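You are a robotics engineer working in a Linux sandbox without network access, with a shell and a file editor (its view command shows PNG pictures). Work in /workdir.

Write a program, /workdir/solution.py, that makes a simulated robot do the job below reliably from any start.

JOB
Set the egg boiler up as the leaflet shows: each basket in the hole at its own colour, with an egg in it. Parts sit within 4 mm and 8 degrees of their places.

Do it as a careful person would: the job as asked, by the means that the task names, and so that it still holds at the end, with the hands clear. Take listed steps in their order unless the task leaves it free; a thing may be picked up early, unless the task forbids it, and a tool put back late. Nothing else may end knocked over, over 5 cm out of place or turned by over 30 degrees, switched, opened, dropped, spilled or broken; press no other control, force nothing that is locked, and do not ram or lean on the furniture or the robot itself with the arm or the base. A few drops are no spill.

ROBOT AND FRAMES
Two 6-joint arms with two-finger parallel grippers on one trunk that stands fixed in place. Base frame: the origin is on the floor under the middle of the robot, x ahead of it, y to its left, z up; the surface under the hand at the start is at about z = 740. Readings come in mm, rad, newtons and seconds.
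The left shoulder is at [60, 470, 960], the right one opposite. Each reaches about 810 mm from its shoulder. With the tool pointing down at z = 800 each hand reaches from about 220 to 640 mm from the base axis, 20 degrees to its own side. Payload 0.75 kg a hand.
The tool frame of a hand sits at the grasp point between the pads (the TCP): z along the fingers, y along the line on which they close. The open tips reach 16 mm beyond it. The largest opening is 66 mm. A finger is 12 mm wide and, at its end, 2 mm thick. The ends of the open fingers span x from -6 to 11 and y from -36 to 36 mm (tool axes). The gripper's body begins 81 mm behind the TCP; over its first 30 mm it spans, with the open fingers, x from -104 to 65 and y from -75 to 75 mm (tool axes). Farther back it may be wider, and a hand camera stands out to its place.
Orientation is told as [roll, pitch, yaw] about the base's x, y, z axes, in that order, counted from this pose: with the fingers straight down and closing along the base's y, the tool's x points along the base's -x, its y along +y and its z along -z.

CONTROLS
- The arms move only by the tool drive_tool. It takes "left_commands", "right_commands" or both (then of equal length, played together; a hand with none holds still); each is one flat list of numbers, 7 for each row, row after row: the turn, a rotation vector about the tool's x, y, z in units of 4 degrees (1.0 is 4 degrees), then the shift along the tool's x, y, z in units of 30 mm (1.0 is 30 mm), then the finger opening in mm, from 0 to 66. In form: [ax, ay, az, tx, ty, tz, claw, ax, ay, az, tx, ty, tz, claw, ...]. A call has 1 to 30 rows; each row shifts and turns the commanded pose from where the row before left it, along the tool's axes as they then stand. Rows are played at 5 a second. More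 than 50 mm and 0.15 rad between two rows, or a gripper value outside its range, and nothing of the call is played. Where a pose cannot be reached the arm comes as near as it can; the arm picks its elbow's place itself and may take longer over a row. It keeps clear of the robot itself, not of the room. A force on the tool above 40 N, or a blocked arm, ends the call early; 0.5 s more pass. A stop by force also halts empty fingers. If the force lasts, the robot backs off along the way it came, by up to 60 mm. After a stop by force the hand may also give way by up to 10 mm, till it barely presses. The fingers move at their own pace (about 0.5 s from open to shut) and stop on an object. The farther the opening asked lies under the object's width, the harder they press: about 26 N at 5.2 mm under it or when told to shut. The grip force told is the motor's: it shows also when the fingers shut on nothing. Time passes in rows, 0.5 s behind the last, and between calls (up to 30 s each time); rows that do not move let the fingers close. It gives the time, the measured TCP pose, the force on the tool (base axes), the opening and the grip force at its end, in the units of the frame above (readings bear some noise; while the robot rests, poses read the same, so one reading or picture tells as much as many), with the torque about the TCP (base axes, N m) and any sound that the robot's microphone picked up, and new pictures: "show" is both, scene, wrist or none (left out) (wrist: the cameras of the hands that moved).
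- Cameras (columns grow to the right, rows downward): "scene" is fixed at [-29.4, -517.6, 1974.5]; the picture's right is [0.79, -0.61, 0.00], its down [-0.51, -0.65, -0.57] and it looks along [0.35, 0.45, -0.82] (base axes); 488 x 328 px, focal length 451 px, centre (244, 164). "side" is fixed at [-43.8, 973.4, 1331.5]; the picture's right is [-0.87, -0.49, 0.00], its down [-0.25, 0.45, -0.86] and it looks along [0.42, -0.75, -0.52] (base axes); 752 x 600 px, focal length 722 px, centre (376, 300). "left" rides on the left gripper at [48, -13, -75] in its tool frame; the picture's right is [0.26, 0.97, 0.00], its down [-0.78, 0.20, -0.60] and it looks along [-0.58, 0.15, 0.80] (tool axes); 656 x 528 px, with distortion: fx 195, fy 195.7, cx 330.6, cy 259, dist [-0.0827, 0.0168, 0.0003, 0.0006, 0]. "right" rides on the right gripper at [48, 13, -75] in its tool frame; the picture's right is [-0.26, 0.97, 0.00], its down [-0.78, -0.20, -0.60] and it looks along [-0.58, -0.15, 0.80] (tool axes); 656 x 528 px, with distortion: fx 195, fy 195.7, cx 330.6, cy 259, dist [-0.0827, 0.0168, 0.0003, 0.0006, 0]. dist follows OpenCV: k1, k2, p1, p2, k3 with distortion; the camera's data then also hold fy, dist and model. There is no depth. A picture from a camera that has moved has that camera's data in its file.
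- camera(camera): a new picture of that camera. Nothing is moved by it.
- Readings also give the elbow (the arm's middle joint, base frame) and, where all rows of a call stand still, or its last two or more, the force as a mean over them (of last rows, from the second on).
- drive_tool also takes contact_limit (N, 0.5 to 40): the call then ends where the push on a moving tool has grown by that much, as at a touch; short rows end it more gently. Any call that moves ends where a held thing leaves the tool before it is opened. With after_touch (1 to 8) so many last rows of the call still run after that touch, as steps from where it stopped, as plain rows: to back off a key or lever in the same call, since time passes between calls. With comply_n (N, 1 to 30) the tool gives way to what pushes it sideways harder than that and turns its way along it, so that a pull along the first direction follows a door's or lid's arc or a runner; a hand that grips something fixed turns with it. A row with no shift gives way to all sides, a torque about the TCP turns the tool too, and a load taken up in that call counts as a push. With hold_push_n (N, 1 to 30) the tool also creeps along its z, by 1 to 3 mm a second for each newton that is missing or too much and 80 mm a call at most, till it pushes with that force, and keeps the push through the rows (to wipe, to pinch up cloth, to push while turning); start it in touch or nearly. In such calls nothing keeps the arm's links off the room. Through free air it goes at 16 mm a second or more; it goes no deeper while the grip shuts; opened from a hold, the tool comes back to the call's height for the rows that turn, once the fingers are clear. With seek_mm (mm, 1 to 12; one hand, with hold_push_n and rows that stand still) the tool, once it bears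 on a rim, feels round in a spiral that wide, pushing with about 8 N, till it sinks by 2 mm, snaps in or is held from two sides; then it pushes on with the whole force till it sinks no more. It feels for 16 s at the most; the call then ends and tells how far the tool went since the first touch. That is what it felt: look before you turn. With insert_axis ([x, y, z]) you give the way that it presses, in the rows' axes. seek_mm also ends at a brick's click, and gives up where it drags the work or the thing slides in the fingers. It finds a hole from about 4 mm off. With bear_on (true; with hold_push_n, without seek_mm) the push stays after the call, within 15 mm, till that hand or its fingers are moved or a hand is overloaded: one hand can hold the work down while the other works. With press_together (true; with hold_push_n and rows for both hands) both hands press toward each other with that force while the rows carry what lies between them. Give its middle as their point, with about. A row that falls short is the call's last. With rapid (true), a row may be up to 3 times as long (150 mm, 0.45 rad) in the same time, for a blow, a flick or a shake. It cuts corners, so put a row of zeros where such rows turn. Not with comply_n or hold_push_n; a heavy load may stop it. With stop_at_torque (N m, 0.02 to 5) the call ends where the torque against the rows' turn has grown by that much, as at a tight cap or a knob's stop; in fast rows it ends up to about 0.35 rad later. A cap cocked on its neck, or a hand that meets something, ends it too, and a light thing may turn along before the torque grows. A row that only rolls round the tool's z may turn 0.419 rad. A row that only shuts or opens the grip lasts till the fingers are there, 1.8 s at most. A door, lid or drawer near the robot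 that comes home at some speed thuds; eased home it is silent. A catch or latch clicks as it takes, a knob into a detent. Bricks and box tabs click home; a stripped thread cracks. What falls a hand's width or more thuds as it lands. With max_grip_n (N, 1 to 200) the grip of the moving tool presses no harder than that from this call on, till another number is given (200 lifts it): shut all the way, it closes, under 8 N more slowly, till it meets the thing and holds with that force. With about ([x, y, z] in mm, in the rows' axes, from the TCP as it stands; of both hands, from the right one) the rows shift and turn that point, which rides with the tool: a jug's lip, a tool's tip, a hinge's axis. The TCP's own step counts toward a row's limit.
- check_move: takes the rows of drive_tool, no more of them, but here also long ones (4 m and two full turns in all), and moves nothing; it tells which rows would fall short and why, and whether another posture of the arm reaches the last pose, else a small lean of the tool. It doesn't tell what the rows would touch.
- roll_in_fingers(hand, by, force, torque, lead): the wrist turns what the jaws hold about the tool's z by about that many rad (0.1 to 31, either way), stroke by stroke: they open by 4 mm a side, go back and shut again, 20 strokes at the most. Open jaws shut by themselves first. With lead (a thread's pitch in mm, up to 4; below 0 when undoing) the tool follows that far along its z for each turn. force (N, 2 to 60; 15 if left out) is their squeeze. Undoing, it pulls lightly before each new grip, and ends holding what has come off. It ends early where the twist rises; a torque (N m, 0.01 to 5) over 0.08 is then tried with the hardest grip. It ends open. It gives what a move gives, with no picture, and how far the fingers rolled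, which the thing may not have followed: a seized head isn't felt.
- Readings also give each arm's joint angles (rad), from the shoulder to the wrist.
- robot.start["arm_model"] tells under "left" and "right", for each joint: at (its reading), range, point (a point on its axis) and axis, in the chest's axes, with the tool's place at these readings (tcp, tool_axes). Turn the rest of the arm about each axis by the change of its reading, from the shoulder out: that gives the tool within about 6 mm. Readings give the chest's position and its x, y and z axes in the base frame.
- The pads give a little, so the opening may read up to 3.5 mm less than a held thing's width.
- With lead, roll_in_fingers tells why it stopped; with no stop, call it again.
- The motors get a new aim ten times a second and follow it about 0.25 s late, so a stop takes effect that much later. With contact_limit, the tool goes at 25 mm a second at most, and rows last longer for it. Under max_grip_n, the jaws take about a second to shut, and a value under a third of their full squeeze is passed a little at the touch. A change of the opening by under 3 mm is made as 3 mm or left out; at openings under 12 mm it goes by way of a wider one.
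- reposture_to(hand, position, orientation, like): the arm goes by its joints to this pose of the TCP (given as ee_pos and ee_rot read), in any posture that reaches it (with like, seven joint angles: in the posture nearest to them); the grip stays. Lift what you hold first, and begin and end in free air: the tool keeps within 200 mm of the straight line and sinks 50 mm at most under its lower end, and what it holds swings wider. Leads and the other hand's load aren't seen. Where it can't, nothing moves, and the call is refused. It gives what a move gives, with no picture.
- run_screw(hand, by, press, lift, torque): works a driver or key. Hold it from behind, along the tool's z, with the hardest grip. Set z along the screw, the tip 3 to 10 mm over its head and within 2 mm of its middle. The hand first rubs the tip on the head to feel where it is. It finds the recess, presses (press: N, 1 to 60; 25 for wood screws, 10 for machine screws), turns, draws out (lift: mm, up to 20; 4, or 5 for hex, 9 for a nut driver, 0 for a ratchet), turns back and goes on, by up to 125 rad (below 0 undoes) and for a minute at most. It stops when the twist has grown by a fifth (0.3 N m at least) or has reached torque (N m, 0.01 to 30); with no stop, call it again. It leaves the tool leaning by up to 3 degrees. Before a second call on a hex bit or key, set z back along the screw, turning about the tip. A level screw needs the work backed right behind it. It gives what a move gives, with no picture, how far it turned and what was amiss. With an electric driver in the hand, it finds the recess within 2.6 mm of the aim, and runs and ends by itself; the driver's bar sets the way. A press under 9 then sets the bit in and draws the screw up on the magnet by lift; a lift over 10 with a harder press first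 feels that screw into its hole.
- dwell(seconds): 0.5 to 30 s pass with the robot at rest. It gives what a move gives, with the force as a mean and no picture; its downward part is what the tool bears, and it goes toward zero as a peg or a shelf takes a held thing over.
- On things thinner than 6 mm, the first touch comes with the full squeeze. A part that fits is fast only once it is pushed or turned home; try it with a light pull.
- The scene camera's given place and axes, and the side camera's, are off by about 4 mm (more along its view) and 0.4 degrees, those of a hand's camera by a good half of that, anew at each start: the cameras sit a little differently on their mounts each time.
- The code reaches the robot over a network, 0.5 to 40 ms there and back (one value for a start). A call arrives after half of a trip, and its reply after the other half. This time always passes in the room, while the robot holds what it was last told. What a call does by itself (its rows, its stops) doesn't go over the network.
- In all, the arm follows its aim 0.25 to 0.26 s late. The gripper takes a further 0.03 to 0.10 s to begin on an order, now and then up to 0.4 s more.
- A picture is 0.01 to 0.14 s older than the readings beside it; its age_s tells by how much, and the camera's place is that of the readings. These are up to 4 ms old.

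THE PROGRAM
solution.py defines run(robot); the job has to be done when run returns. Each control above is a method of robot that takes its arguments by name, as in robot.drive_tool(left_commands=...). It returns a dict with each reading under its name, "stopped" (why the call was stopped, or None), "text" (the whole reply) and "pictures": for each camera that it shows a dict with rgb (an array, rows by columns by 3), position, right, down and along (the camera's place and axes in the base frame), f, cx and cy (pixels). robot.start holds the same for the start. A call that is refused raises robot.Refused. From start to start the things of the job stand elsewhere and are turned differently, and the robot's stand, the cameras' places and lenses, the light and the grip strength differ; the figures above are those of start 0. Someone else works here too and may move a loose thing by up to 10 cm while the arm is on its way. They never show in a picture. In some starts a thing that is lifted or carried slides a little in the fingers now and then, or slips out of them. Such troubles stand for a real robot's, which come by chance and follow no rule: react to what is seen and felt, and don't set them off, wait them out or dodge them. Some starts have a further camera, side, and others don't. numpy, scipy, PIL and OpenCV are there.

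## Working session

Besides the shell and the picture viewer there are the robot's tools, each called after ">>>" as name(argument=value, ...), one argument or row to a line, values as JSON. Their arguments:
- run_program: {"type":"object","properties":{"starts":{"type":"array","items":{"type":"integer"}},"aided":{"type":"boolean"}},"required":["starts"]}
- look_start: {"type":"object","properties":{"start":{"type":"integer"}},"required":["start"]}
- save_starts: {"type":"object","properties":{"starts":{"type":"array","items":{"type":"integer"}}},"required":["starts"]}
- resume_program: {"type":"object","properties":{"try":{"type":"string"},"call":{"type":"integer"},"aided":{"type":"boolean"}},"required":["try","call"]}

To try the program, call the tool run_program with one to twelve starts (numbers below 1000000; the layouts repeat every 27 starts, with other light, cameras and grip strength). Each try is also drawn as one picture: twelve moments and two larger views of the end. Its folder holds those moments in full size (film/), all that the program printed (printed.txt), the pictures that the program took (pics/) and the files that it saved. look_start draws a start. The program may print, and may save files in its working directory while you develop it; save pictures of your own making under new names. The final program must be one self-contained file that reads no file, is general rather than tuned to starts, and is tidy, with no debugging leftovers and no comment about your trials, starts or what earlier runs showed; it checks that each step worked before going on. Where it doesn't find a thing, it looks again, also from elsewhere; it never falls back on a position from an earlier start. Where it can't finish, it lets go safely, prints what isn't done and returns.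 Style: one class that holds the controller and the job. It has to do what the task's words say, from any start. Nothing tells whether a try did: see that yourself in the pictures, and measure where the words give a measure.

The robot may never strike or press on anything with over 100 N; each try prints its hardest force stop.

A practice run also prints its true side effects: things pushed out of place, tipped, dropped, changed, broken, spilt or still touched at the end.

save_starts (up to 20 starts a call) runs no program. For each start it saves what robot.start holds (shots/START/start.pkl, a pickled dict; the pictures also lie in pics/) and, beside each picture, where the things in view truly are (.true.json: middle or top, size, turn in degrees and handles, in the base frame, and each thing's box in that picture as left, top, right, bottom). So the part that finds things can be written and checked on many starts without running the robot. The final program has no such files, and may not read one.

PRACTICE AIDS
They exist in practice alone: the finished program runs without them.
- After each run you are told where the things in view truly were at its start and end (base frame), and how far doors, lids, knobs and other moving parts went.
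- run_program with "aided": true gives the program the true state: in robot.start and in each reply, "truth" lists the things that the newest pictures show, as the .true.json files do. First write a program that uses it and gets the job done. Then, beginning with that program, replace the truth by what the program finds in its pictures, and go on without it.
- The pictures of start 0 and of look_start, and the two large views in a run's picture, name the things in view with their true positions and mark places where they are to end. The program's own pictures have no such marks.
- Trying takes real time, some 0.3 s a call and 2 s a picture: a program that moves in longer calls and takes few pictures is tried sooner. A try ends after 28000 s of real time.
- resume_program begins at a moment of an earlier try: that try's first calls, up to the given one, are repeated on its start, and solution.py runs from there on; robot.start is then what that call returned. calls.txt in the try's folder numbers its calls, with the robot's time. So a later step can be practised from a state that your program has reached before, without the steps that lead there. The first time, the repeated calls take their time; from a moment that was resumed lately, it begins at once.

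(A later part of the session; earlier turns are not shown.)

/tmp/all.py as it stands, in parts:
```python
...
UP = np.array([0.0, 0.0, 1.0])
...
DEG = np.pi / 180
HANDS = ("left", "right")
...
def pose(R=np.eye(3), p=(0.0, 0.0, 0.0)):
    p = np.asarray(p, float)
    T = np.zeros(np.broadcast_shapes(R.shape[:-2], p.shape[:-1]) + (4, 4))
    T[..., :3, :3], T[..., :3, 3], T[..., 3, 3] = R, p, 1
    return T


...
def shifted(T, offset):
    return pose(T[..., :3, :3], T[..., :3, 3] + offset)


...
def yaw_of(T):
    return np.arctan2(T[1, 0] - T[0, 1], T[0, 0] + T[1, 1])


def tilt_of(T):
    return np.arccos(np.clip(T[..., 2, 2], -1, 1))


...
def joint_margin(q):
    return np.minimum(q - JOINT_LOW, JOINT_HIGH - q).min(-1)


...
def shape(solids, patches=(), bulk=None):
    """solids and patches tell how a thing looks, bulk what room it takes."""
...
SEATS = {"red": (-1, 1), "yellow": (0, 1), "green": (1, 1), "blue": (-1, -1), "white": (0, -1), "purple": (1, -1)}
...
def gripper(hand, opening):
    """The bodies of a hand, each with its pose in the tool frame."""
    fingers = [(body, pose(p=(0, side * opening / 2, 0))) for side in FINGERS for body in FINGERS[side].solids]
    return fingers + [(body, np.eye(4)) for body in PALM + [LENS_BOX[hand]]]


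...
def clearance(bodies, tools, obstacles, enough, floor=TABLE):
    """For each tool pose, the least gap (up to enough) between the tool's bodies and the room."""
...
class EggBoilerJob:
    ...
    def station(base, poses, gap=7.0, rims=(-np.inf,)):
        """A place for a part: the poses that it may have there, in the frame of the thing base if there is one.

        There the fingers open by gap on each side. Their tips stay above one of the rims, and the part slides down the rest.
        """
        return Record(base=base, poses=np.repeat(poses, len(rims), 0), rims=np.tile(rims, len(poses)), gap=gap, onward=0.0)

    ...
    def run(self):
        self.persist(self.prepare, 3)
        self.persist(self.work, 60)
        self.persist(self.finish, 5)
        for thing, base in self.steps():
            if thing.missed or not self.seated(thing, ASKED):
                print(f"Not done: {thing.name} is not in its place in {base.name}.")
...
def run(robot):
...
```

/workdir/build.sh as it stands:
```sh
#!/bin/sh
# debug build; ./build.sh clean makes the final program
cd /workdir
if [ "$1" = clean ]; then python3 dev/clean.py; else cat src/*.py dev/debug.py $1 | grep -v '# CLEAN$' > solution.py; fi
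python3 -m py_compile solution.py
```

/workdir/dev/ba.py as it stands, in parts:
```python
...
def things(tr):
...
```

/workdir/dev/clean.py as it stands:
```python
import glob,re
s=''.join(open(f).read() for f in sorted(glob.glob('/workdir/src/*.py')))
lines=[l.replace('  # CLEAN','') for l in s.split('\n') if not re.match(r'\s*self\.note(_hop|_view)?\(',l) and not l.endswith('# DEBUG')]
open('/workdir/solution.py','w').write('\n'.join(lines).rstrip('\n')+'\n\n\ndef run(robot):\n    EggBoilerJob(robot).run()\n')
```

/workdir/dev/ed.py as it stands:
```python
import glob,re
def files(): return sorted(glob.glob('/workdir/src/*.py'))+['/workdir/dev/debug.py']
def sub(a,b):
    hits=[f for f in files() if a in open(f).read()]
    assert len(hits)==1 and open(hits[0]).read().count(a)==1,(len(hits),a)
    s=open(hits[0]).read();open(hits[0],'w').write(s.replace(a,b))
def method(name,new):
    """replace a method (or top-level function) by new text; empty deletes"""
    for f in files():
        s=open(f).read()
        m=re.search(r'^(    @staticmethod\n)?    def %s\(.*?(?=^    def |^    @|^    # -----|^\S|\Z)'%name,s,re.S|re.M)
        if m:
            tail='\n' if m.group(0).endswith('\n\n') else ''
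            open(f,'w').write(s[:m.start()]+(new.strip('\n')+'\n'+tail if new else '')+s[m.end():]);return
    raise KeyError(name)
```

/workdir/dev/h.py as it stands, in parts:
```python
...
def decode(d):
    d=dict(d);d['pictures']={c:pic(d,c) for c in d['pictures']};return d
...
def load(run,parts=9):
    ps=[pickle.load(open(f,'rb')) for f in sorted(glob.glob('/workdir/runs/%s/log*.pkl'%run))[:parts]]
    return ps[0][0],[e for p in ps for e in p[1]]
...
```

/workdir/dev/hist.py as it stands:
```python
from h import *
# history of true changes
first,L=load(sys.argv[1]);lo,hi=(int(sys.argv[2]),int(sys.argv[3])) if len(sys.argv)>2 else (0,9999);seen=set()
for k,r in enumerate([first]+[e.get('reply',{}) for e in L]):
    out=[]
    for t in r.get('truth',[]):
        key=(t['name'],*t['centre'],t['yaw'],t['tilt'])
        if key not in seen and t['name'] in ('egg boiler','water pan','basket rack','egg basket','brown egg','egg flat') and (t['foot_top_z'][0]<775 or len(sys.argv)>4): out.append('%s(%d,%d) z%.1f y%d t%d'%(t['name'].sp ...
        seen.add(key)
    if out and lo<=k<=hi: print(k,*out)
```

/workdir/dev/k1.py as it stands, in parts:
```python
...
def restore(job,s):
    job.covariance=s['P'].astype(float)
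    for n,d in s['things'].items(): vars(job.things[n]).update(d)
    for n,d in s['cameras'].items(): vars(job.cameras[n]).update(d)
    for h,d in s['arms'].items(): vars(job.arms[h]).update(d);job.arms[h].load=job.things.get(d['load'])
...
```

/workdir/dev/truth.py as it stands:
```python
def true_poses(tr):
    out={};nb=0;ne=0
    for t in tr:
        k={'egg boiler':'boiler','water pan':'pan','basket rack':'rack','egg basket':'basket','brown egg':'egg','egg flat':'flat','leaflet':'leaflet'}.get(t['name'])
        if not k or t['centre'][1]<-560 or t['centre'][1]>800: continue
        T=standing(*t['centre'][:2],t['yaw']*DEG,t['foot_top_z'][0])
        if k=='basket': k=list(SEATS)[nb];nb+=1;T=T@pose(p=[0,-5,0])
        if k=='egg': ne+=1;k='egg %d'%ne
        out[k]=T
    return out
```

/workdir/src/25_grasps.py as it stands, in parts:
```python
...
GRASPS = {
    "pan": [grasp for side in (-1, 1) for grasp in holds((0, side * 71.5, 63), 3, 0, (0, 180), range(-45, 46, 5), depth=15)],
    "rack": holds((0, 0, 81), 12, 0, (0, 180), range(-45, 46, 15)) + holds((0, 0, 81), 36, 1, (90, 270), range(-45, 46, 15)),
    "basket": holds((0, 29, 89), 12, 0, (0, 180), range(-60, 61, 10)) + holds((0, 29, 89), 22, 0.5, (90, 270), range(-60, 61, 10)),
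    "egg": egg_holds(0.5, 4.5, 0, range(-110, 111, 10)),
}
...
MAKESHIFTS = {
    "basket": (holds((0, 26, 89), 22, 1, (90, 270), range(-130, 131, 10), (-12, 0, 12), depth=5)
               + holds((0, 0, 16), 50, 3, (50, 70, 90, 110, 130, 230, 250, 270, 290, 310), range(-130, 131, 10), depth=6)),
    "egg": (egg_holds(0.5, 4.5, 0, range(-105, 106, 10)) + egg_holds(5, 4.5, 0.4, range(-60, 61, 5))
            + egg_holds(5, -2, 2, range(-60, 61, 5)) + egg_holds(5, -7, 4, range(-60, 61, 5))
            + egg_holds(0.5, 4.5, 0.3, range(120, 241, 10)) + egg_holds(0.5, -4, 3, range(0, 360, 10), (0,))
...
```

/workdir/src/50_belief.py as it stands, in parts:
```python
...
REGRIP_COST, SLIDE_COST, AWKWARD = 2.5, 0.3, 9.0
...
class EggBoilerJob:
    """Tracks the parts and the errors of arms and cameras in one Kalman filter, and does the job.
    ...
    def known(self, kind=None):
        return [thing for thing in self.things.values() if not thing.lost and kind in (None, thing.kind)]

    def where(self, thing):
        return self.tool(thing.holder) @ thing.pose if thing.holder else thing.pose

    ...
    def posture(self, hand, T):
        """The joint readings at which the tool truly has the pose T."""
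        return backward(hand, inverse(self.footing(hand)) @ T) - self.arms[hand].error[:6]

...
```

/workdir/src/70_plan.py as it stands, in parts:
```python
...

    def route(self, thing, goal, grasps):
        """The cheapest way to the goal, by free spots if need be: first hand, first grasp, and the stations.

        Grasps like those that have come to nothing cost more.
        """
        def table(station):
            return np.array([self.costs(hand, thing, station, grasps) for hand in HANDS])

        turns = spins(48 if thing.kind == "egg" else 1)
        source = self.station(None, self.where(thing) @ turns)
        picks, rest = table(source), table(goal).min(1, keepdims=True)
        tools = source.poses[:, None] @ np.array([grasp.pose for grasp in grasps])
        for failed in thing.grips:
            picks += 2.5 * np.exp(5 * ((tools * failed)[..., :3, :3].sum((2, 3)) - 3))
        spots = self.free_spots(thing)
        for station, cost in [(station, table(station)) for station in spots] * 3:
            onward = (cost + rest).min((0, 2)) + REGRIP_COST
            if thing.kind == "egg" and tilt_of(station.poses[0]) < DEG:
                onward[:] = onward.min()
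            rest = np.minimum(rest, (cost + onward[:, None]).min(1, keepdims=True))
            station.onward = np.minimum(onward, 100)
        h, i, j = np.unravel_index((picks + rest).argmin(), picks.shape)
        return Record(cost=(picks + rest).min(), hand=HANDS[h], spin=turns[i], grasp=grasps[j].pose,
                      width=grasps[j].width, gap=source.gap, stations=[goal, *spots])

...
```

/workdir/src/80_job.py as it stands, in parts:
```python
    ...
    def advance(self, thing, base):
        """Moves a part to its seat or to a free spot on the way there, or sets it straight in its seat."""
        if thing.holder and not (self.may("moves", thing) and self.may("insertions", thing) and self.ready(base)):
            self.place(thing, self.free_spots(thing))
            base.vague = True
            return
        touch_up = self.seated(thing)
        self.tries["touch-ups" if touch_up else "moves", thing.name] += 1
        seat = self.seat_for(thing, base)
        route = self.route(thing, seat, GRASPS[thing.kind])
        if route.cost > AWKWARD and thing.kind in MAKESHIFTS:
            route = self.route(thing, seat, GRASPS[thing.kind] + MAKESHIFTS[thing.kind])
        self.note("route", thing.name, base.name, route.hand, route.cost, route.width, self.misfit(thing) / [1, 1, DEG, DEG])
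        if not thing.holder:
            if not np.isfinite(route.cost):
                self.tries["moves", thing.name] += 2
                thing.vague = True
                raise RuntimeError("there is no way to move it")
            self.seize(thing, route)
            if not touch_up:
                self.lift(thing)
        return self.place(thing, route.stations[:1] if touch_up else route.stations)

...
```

View /workdir/runs/021_start172/film.png

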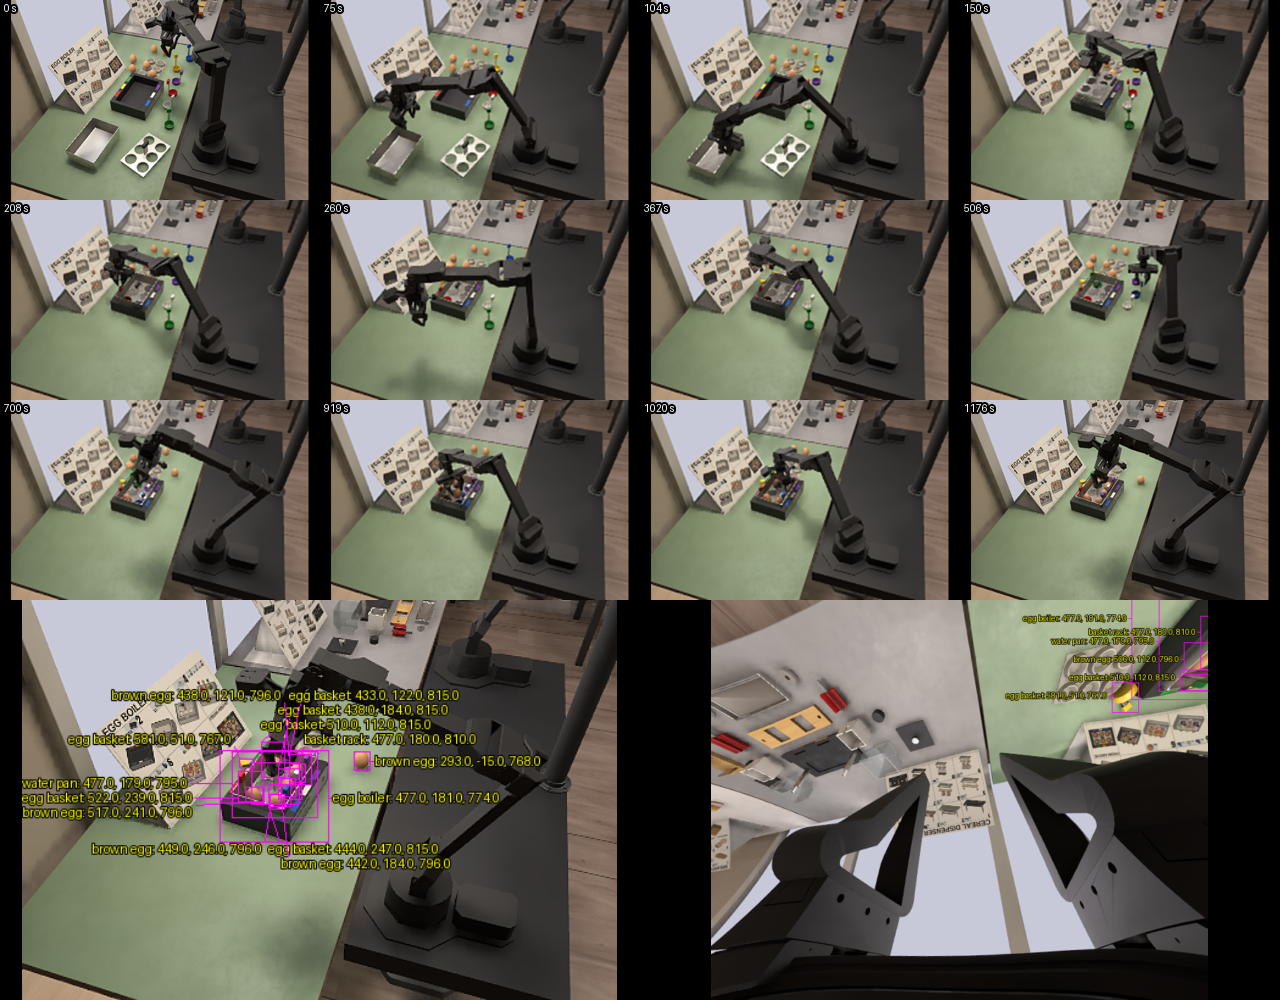

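```bash
cd /workdir && tail -5 runs/021_start172/notes.txt | cut -c1-150; tail -4 runs/021_start172/calls.txt; cat dev/mc.py | head -60; cat dev/k1.py | head -20
```

```text
[710 1172] review egg 2 3.00 68.29 0.77
[710 1172] review egg 3 2.33 65.16 0.77
[710 1172] review egg 4 1.58 77.76 0.74
[710 1172] review egg 5 3.09 76.33 0.76
[710 1172] review egg 6 1.05 79.57 0.76
875 1170.2 s drive_tool
876 1171.5 s drive_tool
877 1171.5 s camera
878 1175.9 s drive_tool
import sys
kind,n,seed=sys.argv[1],int(sys.argv[2]),int(sys.argv[3]);sys.argv[1:]=['0','none']
src=open('/workdir/dev/fake.py').read().split('SHOW=')[0];exec(src)
# fallen part at random places: dry-run its recovery
class J(Job):
    def note(s,*a):
        if a[0]=='route': s.out.append(' '+a[3][0]+'%d:%.0f'%(a[5],a[4]))
        if a[0]=='place': s.out.append('t' if a[2] is None else 'P')
        if a[0]=='SETBACK': s.out.append(' SB')
rng=np.random.default_rng(seed);ok=0
for i in range(n):
    k=rng.integers(27);f=Fake(k);job=f.job=J(f);job.out=[]
    for h in HANDS: job.anchor(h)
    for nm,T in true_poses(f.start['truth']).items(): job.believe(job.things[nm],T,AT_REST)
    names=list(SEATS);j=rng.integers(6)
    for nm in ['pan','rack']+(names[:j] if kind=='basket' else names): job.things[nm].pose=job.homes(job.things[nm])[0]
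    t=job.things[names[j] if kind=='basket' else 'egg %d'%(j+1)];base=job.things['rack' if kind=='basket' else names[j]]
    a,b=t.pose[:2,3],job.things['boiler'].pose[:2,3]
    while True:
        p=a+(b-a)*rng.uniform(0,1.1)+rng.normal(0,60,2);T=standing(*p,rng.uniform(0,6.3))@LYING[kind]
        if p[0]>260 and clearance([(x,np.eye(4)) for x in t.shape.bulk],T[None],job.obstacles(t),5,floor=0)[0]>0: break
    t.pose=T;t0=time.time()
    try:
        for _ in range(6):
            job.advance(t,base)
            if job.seated(t): break
    except RuntimeError: pass
    ok+=job.seated(t);print(k,t.name,p.round(),'tip',spot(T,(0,29,89))[:2].round(),''.join(job.out),'' if job.seated(t) else 'FAIL',flush=True)
print(ok,'of',n)
from h import *
from d1 import NM
# true hand poses from pictures, against true things
def restore(job,s):
    job.covariance=s['P'].astype(float)
    for n,d in s['things'].items(): vars(job.things[n]).update(d)
    for n,d in s['cameras'].items(): vars(job.cameras[n]).update(d)
    for h,d in s['arms'].items(): vars(job.arms[h]).update(d);job.arms[h].load=job.things.get(d['load'])
if __name__=='__main__':
 for st in sys.argv[2].split(','):
  f,L=load('%s_start%s'%(sys.argv[1],st));job=EggBoilerJob(Record(start=decode(f)));out=[];base=None;n=0
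  for k,e in enumerate(L):
    if 'reply' not in e: continue
    if e['call']!='camera': job.reading=e['reply'];continue
    h=e['args']['camera']
    if k<20 or h not in HANDS: continue
    n+=1
    if n>170: break
    restore(job,e['before']);base=base or e['before']
    job.arms[h].error=base['arms'][h]['error'].copy();job.cameras[h].pose=base['cameras'][h]['pose']
```

```bash
cd /workdir && cat src/20_shapes.py
```

```text
# ------------------------------------------------------------------ shapes

def ring(radius, z, x=0.0, y=0.0, n=32):
    a = np.arange(n) * 2 * np.pi / n
    return np.c_[x + radius * np.cos(a), y + radius * np.sin(a), np.full(n, z)]


def oblong(hx, hy, z, x=0.0, y=0.0, radius=0.0):
    """Corners of a level rectangle, counter-clockwise, rounded by radius."""
    corners = []
    for k, (sx, sy) in enumerate(((1, 1), (-1, 1), (-1, -1), (1, -1))):
        for a in (k + np.linspace(0, 1, 4 if radius else 1)) * np.pi / 2:
            corners.append([x + sx * (hx - radius) + radius * np.cos(a), y + sy * (hy - radius) + radius * np.sin(a), z])
    return np.array(corners)


def block(hx, hy, z0, z1, x=0.0, y=0.0, radius=0.0):
    levels = [(0.0, 1.0), (0.3, 0.3), (1.0, 0.0)] if radius else [(0.0, 0.0)]
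    return np.vstack([oblong(hx - inset * radius, hy - inset * radius, z, x, y, (1 - inset) * radius)
                      for rise, inset in levels for z in (z0 + rise * radius, z1 - rise * radius)])


def edge_pieces(starts, ends, outward, face_a, face_b, colour, step=6.0):
    """Cuts edges into short pieces. A piece shows when just one of its two faces does."""
    counts = np.ceil(np.linalg.norm(ends - starts, axis=1) / step).astype(int)
    i = np.repeat(np.arange(len(starts)), counts)
    span = (ends - starts)[i] / counts[i, None]
    middle = starts[i] + span * (np.concatenate([np.arange(n) for n in counts]) + 0.5)[:, None]
    return Record(middle=middle, span=span, outward=unit(outward)[i], face_a=face_a[i], face_b=face_b[i], colour=colour)


def solid(points, colour=None, mouth=None):
    """A convex body. With a colour its outline is looked for; mouth is the half size of an open top."""
    hull = ConvexHull(points)
    planes, face = np.unique(np.round(hull.equations, 5), axis=0, return_inverse=True)
    face = face.ravel()
    i, k = np.nonzero((hull.neighbors > np.arange(len(face))[:, None]) & (face[hull.neighbors] != face[:, None]))
    a, b = planes[face[i]], planes[face[hull.neighbors[i, k]]]
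    edges = edge_pieces(points[hull.simplices[i, (k + 1) % 3]], points[hull.simplices[i, (k + 2) % 3]],
                        (a + b)[:, :3], a, b, colour)
    low, high = points.min(0), points.max(0)
    return Record(planes=planes, edges=edges, mouth=mouth, centre=(low + high) / 2, half=(high - low) / 2,
                  corners=points[hull.vertices], wire=np.vstack([points[hull.vertices], edges.middle]))


def drawn(loop, colour, hole=False):
    """The border of a flat patch, or of a hole in one, counter-clockwise as seen."""
    ends = np.roll(loop, -1, 0)
    normal = unit(np.cross(loop, ends).sum(0))
    face = np.tile(np.r_[normal, -normal @ loop[0]], (len(loop), 1))
    never = np.tile([0.0, 0.0, 0.0, -1.0], (len(loop), 1))
    return edge_pieces(loop, ends, np.cross(ends - loop, normal) * (-1 if hole else 1), face, never, colour)


def turned(profile, x=0.0, y=0.0, n=32):
    return np.vstack([ring(radius, z, x, y, n) for radius, z in profile])


def walls(inner_low, inner_high, thickness):
    """Four walls around a hollow that is given by its lower and upper rectangle."""
    inner = np.stack([inner_low, inner_high])
    corners = np.concatenate([inner, inner + thickness * np.sign(inner) * [1, 1, 0]])
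    return [solid(corners[:, [k, k - 1]].reshape(-1, 3)) for k in range(4)]


def shape(solids, patches=(), bulk=None):
    """solids and patches tell how a thing looks, bulk what room it takes."""
    edges = [s.edges for s in solids if s.edges.colour] + list(patches)
    corners = np.vstack([body.corners for body in bulk or solids])
    for part in edges:
        part.telling = part.colour != "steel" and part.middle[:, 2].min() > 68
    return Record(solids=solids, edges=edges, bulk=bulk or solids, corners=corners, half=-corners[:, :2].min(0))


SEATS = {"red": (-1, 1), "yellow": (0, 1), "green": (1, 1), "blue": (-1, -1), "white": (0, -1), "purple": (1, -1)}
HOLE_X, HOLE_Y = 63.0, 34.0
CUP_X, CUP_Y, CUP_FLOOR = 66.0, 33.0, 3.9
BOILER_FLOOR, PAN_FLOOR, BASKET_FLOOR = 20.0, 4.0, 4.0
EGG_LENGTH, EGG_RADIUS, EGG_WAIST = 56.0, 21.5, 25.5


def boiler_shape():
    marks = [drawn(oblong(20.3, 7.4, 68.2, HOLE_X * i, 86 * j), colour) for colour, (i, j) in SEATS.items()]
    label = oblong(118, 26.5, 96.1, 0, 34.2)[:, [0, 2, 1]] * [1, -1, 1]
    bulk = walls(oblong(107, 74.5, 0), oblong(107, 74.5, 68), np.array([18, 21.5, 0]))
    return shape([solid(block(124.8, 95.7, 0.5, 68), "black", mouth=(107, 74.5))],
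                 marks + [drawn(label, "black", hole=True)], bulk)


def pan_shape():
    rim = oblong(105.3, 72.8, 69.4, radius=5)
    return shape([solid(np.vstack([oblong(101, 68.5, 0, radius=5), rim]), mouth=(105, 72.5))],
                 [drawn(rim, "steel"), drawn(oblong(97, 64.6, 4.4), "steel")],
                 walls(oblong(99.5, 67, 0), oblong(104.5, 72, 70), 1.5))


def rack_shape():
    holes = [drawn(ring(25.8, 15, HOLE_X * i, HOLE_Y * j), "steel", hole=True) for i, j in SEATS.values()]
    plate, stem = solid(block(98, 65.5, 0, 15)), solid(block(12, 2, 15, 70))
    return shape([plate, stem, solid(block(17.8, 5.8, 70, 92, radius=2), "black")],
                 holes + [drawn(oblong(98, 65.5, 15), "steel")], [plate, stem, solid(block(18, 6, 70, 92))])


def basket_shape(colour):
    profile = ((22, 0), (25, 20.9))
    stem = solid(block(5, 1, 18, 76, y=24.5))
    tab = solid(block(10.85, 5.8, 76.4, 102, y=29, radius=2.5), colour)
    return shape([solid(turned(profile), colour, mouth=(25, 25)), stem, tab],
                 [drawn(ring(25, 20.9), colour)],
                 [solid(turned(profile, n=16)), stem, solid(block(11, 6, 76, 102, y=29))])


def egg_shape():
    def profile(n):
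        a = np.linspace(0.08, np.pi - 0.08, n)
        return np.c_[21.4 * np.sin(a) * (1 + 0.12 * np.cos(a)), EGG_LENGTH / 2 * (1 - np.cos(a))]

    return shape([solid(turned(profile(19), n=28), "egg")], bulk=[solid(turned(profile(9), n=12))])


def flat_shape():
    cups = [solid(turned(((29, 3), (25.2, 19)), CUP_X * i, CUP_Y * j, 16), mouth=(25, 25)) for i, j in SEATS.values()]
    rims = [drawn(ring(25.3, 19, CUP_X * i, CUP_Y * j), "white") for i, j in SEATS.values()]
    return shape([solid(block(97.3, 63.3, 0, 3))] + cups, rims + [drawn(oblong(97.3, 63.3, 3), "white")])


def leaflet_shape():
    sheet = np.array([[-210, -96, 3], [210, -96, 3], [210, 50, 263], [-210, 50, 263.0]])
    return shape([solid(np.vstack([sheet, oblong(210, 96, 0)]))], [drawn(sheet, "paper")])


SHAPES = {"boiler": boiler_shape(), "pan": pan_shape(), "rack": rack_shape(), "egg": egg_shape(),
          "flat": flat_shape(), "leaflet": leaflet_shape(), **{colour: basket_shape(colour) for colour in SEATS}}


def finger(side, sections, colour=None):
    """Part of a shut finger, from cross-sections (z, least x, most x, inner y, outer y)."""
    return solid(np.array([[x, side * y, z] for z, *xy in sections for x in xy[:2] for y in xy[2:]]), colour)


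FINGER_TIP = [(16.3, -1.7, 8.0, 0.3, 2.3), (-38, -20.9, 18.7, 5.5, 27.2)]
FINGER_ROOT = [FINGER_TIP[1], (-51, -24, 29, 4, 27.5), (-60, -23, 28, 4, 27.5), (-81, -16, 21, 4, 27.5)]
FINGERS = {side: shape([finger(side, FINGER_TIP, "black"), finger(side, FINGER_ROOT)]) for side in (-1, 1)}
PALM = [solid(block(24, 75, -112, -80)), solid(block(26, 26, -225, -112)),
        solid(np.array([[x, y, z] for x, z in ((-104, -126), (-94, -103), (-55, -120), (-20, -125), (-20, -150), (-65, -150))
                        for y in (-24.0, 24.0)]))]
LENS_BOX = {hand: solid(np.array([[x, y + dy, z] for x, z in ((24, -90), (24, -82), (56, -66), (69, -82), (53, -96))
                                  for dy in (-13.0, 13.0)]))
            for hand, y in (("left", -14), ("right", 14))}
PAD_X, FINGER_END = 3.0, 16.3
PINCH = np.array([PAD_X, 0.0, 10.0])
PLATFORM = solid(block(300, 700, 700, 835, x=-80))


def gripper(hand, opening):
    """The bodies of a hand, each with its pose in the tool frame."""
    fingers = [(body, pose(p=(0, side * opening / 2, 0))) for side in FINGERS for body in FINGERS[side].solids]
    return fingers + [(body, np.eye(4)) for body in PALM + [LENS_BOX[hand]]]


def distance_to(body, points):
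    """A lower bound of the distance from a convex body; below zero inside it."""
    planes = body.planes.astype(np.float32)
    flat = points.reshape(-1, 3).astype(np.float32)
    return (planes[:, :3] @ flat.T + planes[:, 3:]).max(0).reshape(points.shape[:-1])


def clearance(bodies, tools, obstacles, enough, floor=TABLE):
    """For each tool pose, the least gap (up to enough) between the tool's bodies and the room."""
    least = np.full(len(tools), float(enough))
    for body, place in bodies:
        T = tools @ place
        least = np.minimum(least, apply(T, body.corners)[..., 2].min(1) - floor)
        centres, radius = spot(T, body.centre), np.linalg.norm(body.half)
        for other, where in obstacles:
            back = inverse(where)
            near = np.flatnonzero((distance_to(other, apply(back, centres)) - radius < least) & (least > -4))
            for first in range(0, len(near), 500):
                batch = near[first:first + 500]
                relative = back @ T[batch]
                gap = np.minimum(distance_to(other, apply(relative, body.corners)).min(1),
                                 distance_to(body, apply(inverse(relative), other.wire)).min(1))
                least[batch] = np.minimum(least[batch], gap)
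    return least
```

```bash
cd /workdir/dev && export OMP_NUM_THREADS=1 OPENBLAS_NUM_THREADS=1 && cat > b1.py <<'EOF'
from h import *
from k1 import restore
f,L=load('021_start172',1);job=EggBoilerJob(Record(start=decode(load('019_start172',1)[0])))
e=[x for x in L[36:50] if 'before' in x][0];restore(job,e['before'])
t=job.things['yellow']
for x in job.known(): print(x.name,x.pose[:3,3].round(),round(yaw_of(x.pose)/DEG),end=';')
print()
G=GRASPS['basket']+MAKESHIFTS['basket']
tools=t.pose@np.array([g.pose for g in G]);lean=np.pi-tilt_of(tools)
for h in HANDS:
    q=job.posture(h,tools);m=joint_margin(q)
    for i in np.flatnonzero((lean<75*DEG)&(m>-.1)):
        gaps={}
        for x in job.known():
            if x is t: continue
            g=min(clearance(gripper(h,G[i].width+14),shifted(tools[i:i+1],r*UP),[(b,x.pose) for b in x.shape.bulk],12,floor=0)[0] for r in (0,20,45))
            if g<0: gaps[x.name]=round(float(g))
        fl=clearance(gripper(h,G[i].width+14),tools[i:i+1],[],12)[0]
        print(h,G[i].width,'lean %.0f m %.2f'%(lean[i]/DEG,m[i]),q[i].round(1),'floor %.0f'%fl,gaps)
EOF
python3 b1.py | cut -c1-400 | head -70
```

```text
boiler [475. 177. 740.] -96;pan [481. 214. 760.] 84;rack [476. 177. 764.] 84;red [516. 236. 764.] -95;yellow [542.  11. 765.] -60;green [267. 312. 740.] -157;blue [ 288. -252.  740.] -143;purple [314. -13. 740.] 81;egg 1 [ 447. -260.  740.] -4;egg 2 [ 529. -270.  740.] 7;egg 3 [457. -19. 744.] -2;egg 4 [ 621. -131.  740.] 2;egg 5 [519. -88. 744.] -3;egg 6 [590. -59. 760.] -22;flat [486. -87. 740.]
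left 22 lean 35 m -0.09 [-0.8  1.3  0.5  0.6  1.1 -1.6] floor 1 {'boiler': -8, 'pan': -16}
left 22 lean 35 m -0.09 [-0.8  1.3  0.5  0.6  1.1  1.5] floor 1 {'boiler': -5, 'pan': -16}
left 50 lean 66 m -0.01 [-0.9  1.1  1.2  1.7  0.8  2.9] floor -9 {'boiler': -9, 'pan': -3, 'rack': -7, 'egg 3': -11}
left 50 lean 56 m 0.01 [-0.6  1.   1.3 -1.7  0.4  0.4] floor -5 {'boiler': -6, 'pan': -14, 'rack': -6}
left 50 lean 57 m 0.19 [-0.5  1.   1.2 -1.5  0.6  0.1] floor -5 {'boiler': -10, 'pan': -9, 'rack': -10}
left 50 lean 59 m 0.09 [-0.5  1.1  1.  -1.3  0.8 -0. ] floor -6 {'boiler': -9, 'pan': -11, 'rack': -11, 'red': -13}
left 50 lean 63 m -0.07 [-0.5  1.3  0.7 -1.2  1.1 -0.2] floor -8 {'boiler': -6, 'pan': -11, 'rack': -12, 'red': -4}
left 50 lean 59 m -0.06 [-1.   1.3  0.7  1.1  1.1 -2.6] floor 0 {'boiler': -7, 'egg 3': 0}
left 50 lean 52 m 0.08 [-0.9  1.1  0.9  1.1  0.9 -2.6] floor 0 {'boiler': -11, 'egg 3': 0}
left 50 lean 46 m 0.17 [-0.9  1.   1.   1.   0.7 -2.5] floor 0 {'boiler': -14, 'rack': -4}
left 50 lean 41 m 0.23 [-0.8  1.   1.1  0.7  0.5 -2.2] floor 1 {'boiler': -6, 'rack': -4}
left 50 lean 37 m 0.20 [-0.8  1.   1.1  0.3  0.4 -1.8] floor 1 {'boiler': -5, 'pan': -8, 'rack': -6}
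left 50 lean 36 m 0.22 [-0.7  1.   1.1 -0.2  0.4 -1.3] floor 2 {'boiler': -9, 'pan': -14, 'rack': -7}
left 50 lean 37 m 0.21 [-0.6  1.   1.1 -0.6  0.6 -0.9] floor 1 {'boiler': -5, 'pan': -16, 'rack': -7}
left 50 lean 41 m 0.14 [-0.6  1.1  0.9 -0.7  0.8 -0.8] floor 1 {'boiler': -8, 'pan': -11, 'rack': -7}
left 50 lean 45 m 0.01 [-0.5  1.2  0.7 -0.8  1.  -0.7] floor 1 {'boiler': -6, 'pan': -12, 'rack': -7}
left 50 lean 18 m -0.08 [-0.8  1.3  0.4  0.2  1.2 -1.6] floor 11 {'boiler': -7}
left 50 lean 63 m -0.08 [-0.5  1.2  0.8 -1.2  1.1  3. ] floor -6 {'boiler': -6, 'pan': -11, 'rack': -11, 'red': -7}
left 50 lean 57 m -0.06 [-0.6  1.   1.2 -1.5  0.6 -3. ] floor -5 {'boiler': -6, 'pan': -8, 'rack': -10}
left 50 lean 56 m -0.02 [-0.6  1.   1.3 -1.8  0.4 -2.8] floor -5 {'boiler': -7, 'pan': -15, 'rack': -6}
left 50 lean 66 m 0.06 [-1.   1.1  1.2  1.7  0.8 -0.2] floor -12 {'boiler': -9, 'rack': -4}
left 50 lean 71 m -0.01 [-1.   1.2  1.   1.6  1.  -0.1] floor -18 {'boiler': -8, 'egg 3': -5, 'flat': -1}
left 50 lean 45 m 0.04 [-0.5  1.2  0.8 -0.9  1.   2.4] floor 0 {'boiler': -9, 'pan': -12, 'rack': -7}
left 50 lean 41 m 0.15 [-0.6  1.1  1.  -0.8  0.8  2.4] floor 1 {'boiler': -9, 'pan': -11, 'rack': -7}
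left 50 lean 37 m 0.22 [-0.6  1.   1.1 -0.6  0.6  2.2] floor 1 {'boiler': -8, 'pan': -16, 'rack': -5}
left 50 lean 36 m 0.21 [-0.7  1.   1.1 -0.2  0.4  1.8] floor 2 {'boiler': -10, 'pan': -11, 'rack': -7}
left 50 lean 37 m 0.20 [-0.8  1.   1.1  0.3  0.4  1.3] floor 1 {'boiler': -7, 'pan': -7, 'rack': -7}
left 50 lean 41 m 0.22 [-0.8  1.   1.1  0.7  0.5  0.9] floor 1 {'boiler': -10, 'rack': -5}
left 50 lean 46 m 0.16 [-0.9  1.1  1.   1.   0.7  0.7] floor 1 {'boiler': -11, 'rack': -2}
left 50 lean 52 m 0.06 [-1.   1.2  0.9  1.1  0.9  0.6] floor 0 {'boiler': -8}
left 50 lean 59 m -0.09 [-1.   1.3  0.6  1.1  1.1  0.6] floor 1 {'boiler': -7, 'egg 3': -3}
left 50 lean 18 m -0.08 [-0.8  1.3  0.4  0.2  1.2  1.5] floor 11 {'boiler': -6}
right 50 lean 71 m -0.09 [ 1.   1.3  0.8 -1.5  0.9  0.9] floor -15 {'boiler': -9, 'pan': 0, 'egg 3': -10, 'flat': -2}
right 50 lean 59 m 0.07 [ 1.   1.1  1.  -1.4  0.6  1. ] floor 0 {'boiler': -7, 'egg 3': -12, 'flat': -1}
right 50 lean 52 m -0.02 [ 1.   1.2  0.7 -1.   0.8  0.6] floor 0 {'boiler': -11, 'egg 3': -10}
right 50 lean 51 m 0.08 [ 0.9  1.   1.1 -1.   0.3  0.8] floor 10 {'boiler': -8, 'egg 3': -11}
right 50 lean 41 m 0.10 [ 0.9  1.1  0.9 -0.5  0.6  0.4] floor 10 {'boiler': -8, 'egg 3': -8}
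right 50 lean 48 m -0.03 [ 0.8  1.   1.1  0.4  0.2 -0.4] floor 12 {'boiler': -6, 'egg 3': -4}
right 50 lean 38 m 0.12 [ 0.8  1.1  0.9  0.2  0.5 -0.2] floor 12 {'boiler': -6}
right 50 lean 28 m -0.06 [ 0.8  1.3  0.4  0.1  0.9 -0.1] floor 12 {'boiler': -6}
right 50 lean 53 m 0.13 [ 0.7  1.1  1.   1.2  0.4 -1. ] floor 6 {'boiler': -4}
right 50 lean 44 m 0.05 [ 0.7  1.2  0.8  0.7  0.7 -0.5] floor 6 {'boiler': -4}
right 50 lean 71 m -0.07 [ 1.   1.3  0.8 -1.6  0.9 -2.2] floor -18 {'boiler': -8, 'egg 3': -5, 'flat': -1}
right 50 lean 52 m 0.00 [ 1.   1.2  0.8 -1.   0.8 -2.5] floor 0 {'boiler': -8}
right 50 lean 59 m 0.08 [ 1.   1.1  1.  -1.4  0.6 -2.1] floor 1 {'boiler': -7, 'egg 3': -3}
right 50 lean 33 m -0.04 [ 0.9  1.3  0.5 -0.4  0.9 -3. ] floor 10 {'boiler': -7}
right 50 lean 41 m 0.12 [ 0.9  1.1  0.9 -0.6  0.5 -2.7] floor 10 {'boiler': -7}
right 50 lean 51 m 0.07 [ 0.9  1.   1.1 -1.1  0.3 -2.2] floor 10 {'boiler': -7}
right 50 lean 38 m -0.05 [0.8 1.1 0.9 0.2 0.5 3. ] floor 12 {'boiler': -6}
right 50 lean 48 m -0.05 [0.8 1.  1.1 0.5 0.2 2.7] floor 12 {'boiler': -6}
right 50 lean 44 m 0.07 [0.7 1.1 0.8 0.8 0.7 2.6] floor 6 {'boiler': -4}
right 50 lean 53 m 0.13 [0.7 1.1 1.1 1.2 0.4 2.1] floor 7 {'boiler': -4}
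```

```bash
cd /workdir/dev && export OMP_NUM_THREADS=1 OPENBLAS_NUM_THREADS=1 && sed -i 's/width+14/width+6/g' b1.py && python3 b1.py | grep -v "m -" | grep -v "': -[5-9]\|': -1[0-9]" | cut -c1-200 | tail -n +2
```

```text
right 50 lean 38 m 0.12 [ 0.8  1.1  0.9  0.2  0.5 -0.2] floor 12 {'boiler': -4}
right 50 lean 53 m 0.13 [ 0.7  1.1  1.   1.2  0.4 -1. ] floor 8 {'boiler': -2}
right 50 lean 44 m 0.05 [ 0.7  1.2  0.8  0.7  0.7 -0.5] floor 8 {'boiler': -2}
right 50 lean 51 m 0.07 [ 0.9  1.   1.1 -1.1  0.3 -2.2] floor 11 {'boiler': -4}
right 50 lean 44 m 0.07 [0.7 1.1 0.8 0.8 0.7 2.6] floor 8 {'boiler': -2}
right 50 lean 53 m 0.13 [0.7 1.1 1.1 1.2 0.4 2.1] floor 8 {'boiler': -2}
```

```bash
cd /workdir && cat > /tmp/e.py <<'EOF'
import sys; sys.path.insert(0,'/workdir/dev')
from ed import *
sub('''        route = self.route(thing, seat, GRASPS[thing.kind])
        if route.cost > AWKWARD and thing.kind in MAKESHIFTS:
            route = self.route(thing, seat, GRASPS[thing.kind] + MAKESHIFTS[thing.kind])
''','''        route = self.route(thing, seat, GRASPS[thing.kind], 7.0)
        for bearable, gap in ((AWKWARD, 7.0), (10 * AWKWARD, 3.5)):
            if route.cost > bearable and thing.kind in MAKESHIFTS:
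                route = self.route(thing, seat, GRASPS[thing.kind] + MAKESHIFTS[thing.kind], gap)
''')
sub('''    def route(self, thing, goal, grasps):''','''    def route(self, thing, goal, grasps, gap):''')
sub('''source = self.station(None, self.where(thing) @ turns)''','''source = self.station(None, self.where(thing) @ turns, gap)''')
EOF
python3 /tmp/e.py; cat > dev/exp12.py <<'EOF'
def main(job):
    for n in ("pan", "rack", *SEATS): job.tries["moves", n] = 1
    nxt = job.next_step
    def next_step():
        s = nxt()
        if s and s[0].name == "green": raise KeyboardInterrupt
        return s
    job.next_step = next_step
    job.run()
EOF
./build.sh dev/exp12.py
```

```text
(no output)
```

>>> resume_program(
  try="019_start172",
  call=164,
  aided=true,
)

```text
start 172: the program ran to its end; ended at 465 s after 140 calls; force stops 0; side effects: none; picture: runs/022_start172/film.png
truly, at the start (base frame, mm): egg boiler middle [477.0, 181.0, 774.0], turned -96.0 degrees; water pan middle [557.0, 532.0, 775.0], turned 83.0 degrees; basket rack middle [322.0, 502.0, 786.0], turned -110.0 degrees; egg basket middle [315.0, 89.0, 791.0], turned -95.0 degrees; egg basket middle [347.0, -127.0, 791.0], turned -150.0 degrees; egg basket middle [270.0, 310.0, 791.0], turned -156.0 degrees; egg basket middle [295.0, -252.0, 791.0], turned -144.0 degrees; egg basket middle [307.0, 192.0, 791.0], turned 73.0 degrees; egg basket middle [313.0, -9.0, 791.0], turned 82.0 degrees; brown egg middle [460.0, -15.0, 772.0], turned -94.0 degrees; brown egg middle [522.0, -84.0, 772.0], turned -39.0 degrees; brown egg middle [451.0, -256.0, 768.0], turned -99.0 degrees; brown egg middle [593.0, -33.0, 768.0], turned 41.0 degrees; brown egg middle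 [624.0, -126.0, 768.0], turned -10.0 degrees; brown egg middle [534.0, -265.0, 768.0], turned 78.0 degrees; egg flat middle [489.0, -83.0, 749.0], turned -94.0 degrees
truly, at the end (base frame, mm): egg boiler middle [477.0, 181.0, 774.0], turned -96.0 degrees; water pan middle [477.0, 179.0, 795.0], turned 84.0 degrees; basket rack middle [477.0, 180.0, 810.0], turned -96.0 degrees; egg basket middle [522.0, 240.0, 815.0], turned -95.0 degrees; egg basket middle [515.0, 177.0, 815.0], turned -94.0 degrees; egg basket middle [270.0, 310.0, 791.0], turned -156.0 degrees; egg basket middle [295.0, -252.0, 791.0], turned -144.0 degrees; egg basket middle [307.0, 192.0, 791.0], turned 73.0 degrees; egg basket middle [313.0, -9.0, 791.0], turned 82.0 degrees; brown egg middle [460.0, -16.0, 772.0], turned -94.0 degrees; brown egg middle [522.0, -85.0, 772.0], turned -39.0 degrees; brown egg middle [451.0, -256.0, 768.0], turned -99.0 degrees; brown egg middle [620.0, -64.0, 762.0], turned 69.0 degrees; brown egg middle [624.0, -126.0, 768.0], turned -11.0 degrees; brown egg middle [534.0, -265.0, 768.0], turned 78.0 degrees; leaflet middle [766.0, 143.0, 873.0], turned -97.0 degrees
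 self.next_step()
  File "solution.py", line 1783, in next_step
    if s and s[0].name == "green": raise KeyboardInterrupt
                                   ^^^^^^^^^^^^^^^^^^^^^^^
KeyboardInterrupt
```

```bash
cd /workdir && grep -n "yellow\|SETBACK\|width\|bottom\|place" runs/022_start172/notes.txt | grep -v guess | cut -c1-170 | head -40; python3 dev/hist.py 022_start172 0 140 | head -30
```

```text
104:[27 270] found yellow [553.7  26.9 740. ] -158.13 0.36 28.08 0.59
184:[29 272] route yellow rack left 2.54 22 [154.3  24.8   0.7  61.5]
186:[32 310] SETBACK yellow does not show as expected
187:[32 310] seek yellow False 54.67 0.34
201:[38 320] found yellow [541.7  10.8 764.2] -59.94 80.91 101.89 0.79
202:[38 320] route yellow rack right 39.01 50 [165.5   0.3  81.2  35.3]
214:[53 351] bottom [-0.  -1.  -0.3] -0.49 [-2.2 -0.1 -3.7] [-5.2, -3.2, 2.5]
215:[54 352] width 48.10 32.60 [ 0.5  0.8  0.2  2.1 -0.4  2.2]
221:[60 358] place 14.52 None [ 315.  -138.6  762.2] slide 0.00
234:[75 372] bottom [1.1 1.9 2.8] 9.16 [-0.6 -1.8 -7.9] [-4.7, -3.9, 16.4]
240:[82 378] released yellow [ 316.6 -137.2  762.9] [364.2   1.   82.4  65. ] 0.78
254:[89 394] found yellow [ 316.7 -138.9  762.6] -32.26 82.30 171.39 0.77
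274:[96 412] route yellow rack left 6.02 22 [364.    0.7  82.9  63.6]
284:[108 435] bottom [ 0.4  1.  -0.1] -0.51 [ 0.1 -0.  -3.1] [-4.7, 5.4, 2.1]
285:[109 436] width 20.90 33.50 [-0.7 -0.1  0.6  0.   0.2 -0.7]
286:[110 436] slid yellow 0.82 0.85 0.42 0.69 [-0.6  1.3  0.4 -0.6  0.1 -0.6]
292:[115 442] place 1.58 rack [  0.7 -33.3  -0.3] slide 0.00
304:[130 458] bottom [ 0.1 -0.1  0.6] 0.38 [ 1.4 -0.4 -0.8] [0.9, 0.0, 1.2]
310:[137 465] released yellow [507.2 172.3 763.9] [0.3 0.  0.7 1.5] 0.73
0 boiler(477,181) z740.0 y-96 t0 pan(477,179) z760.0 y84 t0 rack(477,180) z764.0 y-96 t0 basket(522,240) z764.0 y-95 t0 basket(581,51) z724.0 y-46 t80 basket(270,310) z740.0 y-156 t0 basket(295,-252) z740.0 y-144 t0 basket(307,192) z740.0 y73 t0 basket(313,-9) z740.0 y82 t0 egg(460,-15) z744.0 y-94 t0 egg(522,-84) z743.0 y-39 t2 egg(451,-256) z740.0 y-99 t0 egg(632,-71) z726.0 y58 t127 egg(624,-126) z740.0 y-10 t0 egg(534,-265) z740.0 y78 t0
1 egg(617,-72) z731.0 y68 t85 egg(624,-126) z740.0 y-11 t0
2 egg(620,-64) z734.0 y69 t82
24 flat(489,-83) z740.0 y-94 t0
54 basket(581,52) z724.0 y-46 t80
56 basket(579,50) z725.0 y-46 t81 egg(460,-16) z744.0 y-94 t0 egg(522,-85) z743.0 y-39 t2 flat(488,-84) z740.0 y-94 t0
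57 basket(579,48) z730.0 y-46 t82
58 basket(581,49) z748.0 y-45 t82
63 basket(345,-91) z769.0 y-31 t82
65 basket(347,-89) z752.0 y-31 t81
67 basket(344,-90) z745.0 y-31 t81
68 basket(343,-91) z739.0 y-31 t82
70 basket(343,-90) z733.0 y-31 t82
71 basket(344,-89) z729.0 y-31 t82
72 basket(345,-89) z729.0 y-31 t81
73 basket(345,-88) z729.0 y-31 t81
76 basket(346,-88) z730.0 y-31 t82
80 basket(345,-88) z729.0 y-31 t82
81 basket(347,-88) z730.0 y-31 t82
111 basket(346,-88) z730.0 y-30 t82
112 basket(345,-87) z740.0 y-30 t83
113 basket(345,-88) z755.0 y-30 t83
127 basket(516,176) z770.0 y-94 t1
128 basket(515,177) z764.0 y-94 t1
129 basket(515,177) z764.0 y-94 t1
131 basket(515,177) z764.0 y-94 t0
```

```bash
cd /workdir && ./build.sh && cp -r src old/src_v8; du -sh runs; df -h /workdir | tail -1; free -m | head -2
```

```text
1.5G	runs
/dev/vda        252G  3.1G   79G   4% /
               total        used        free      shared  buff/cache   available
Mem:            3987         334        3458          13         418        3652
```

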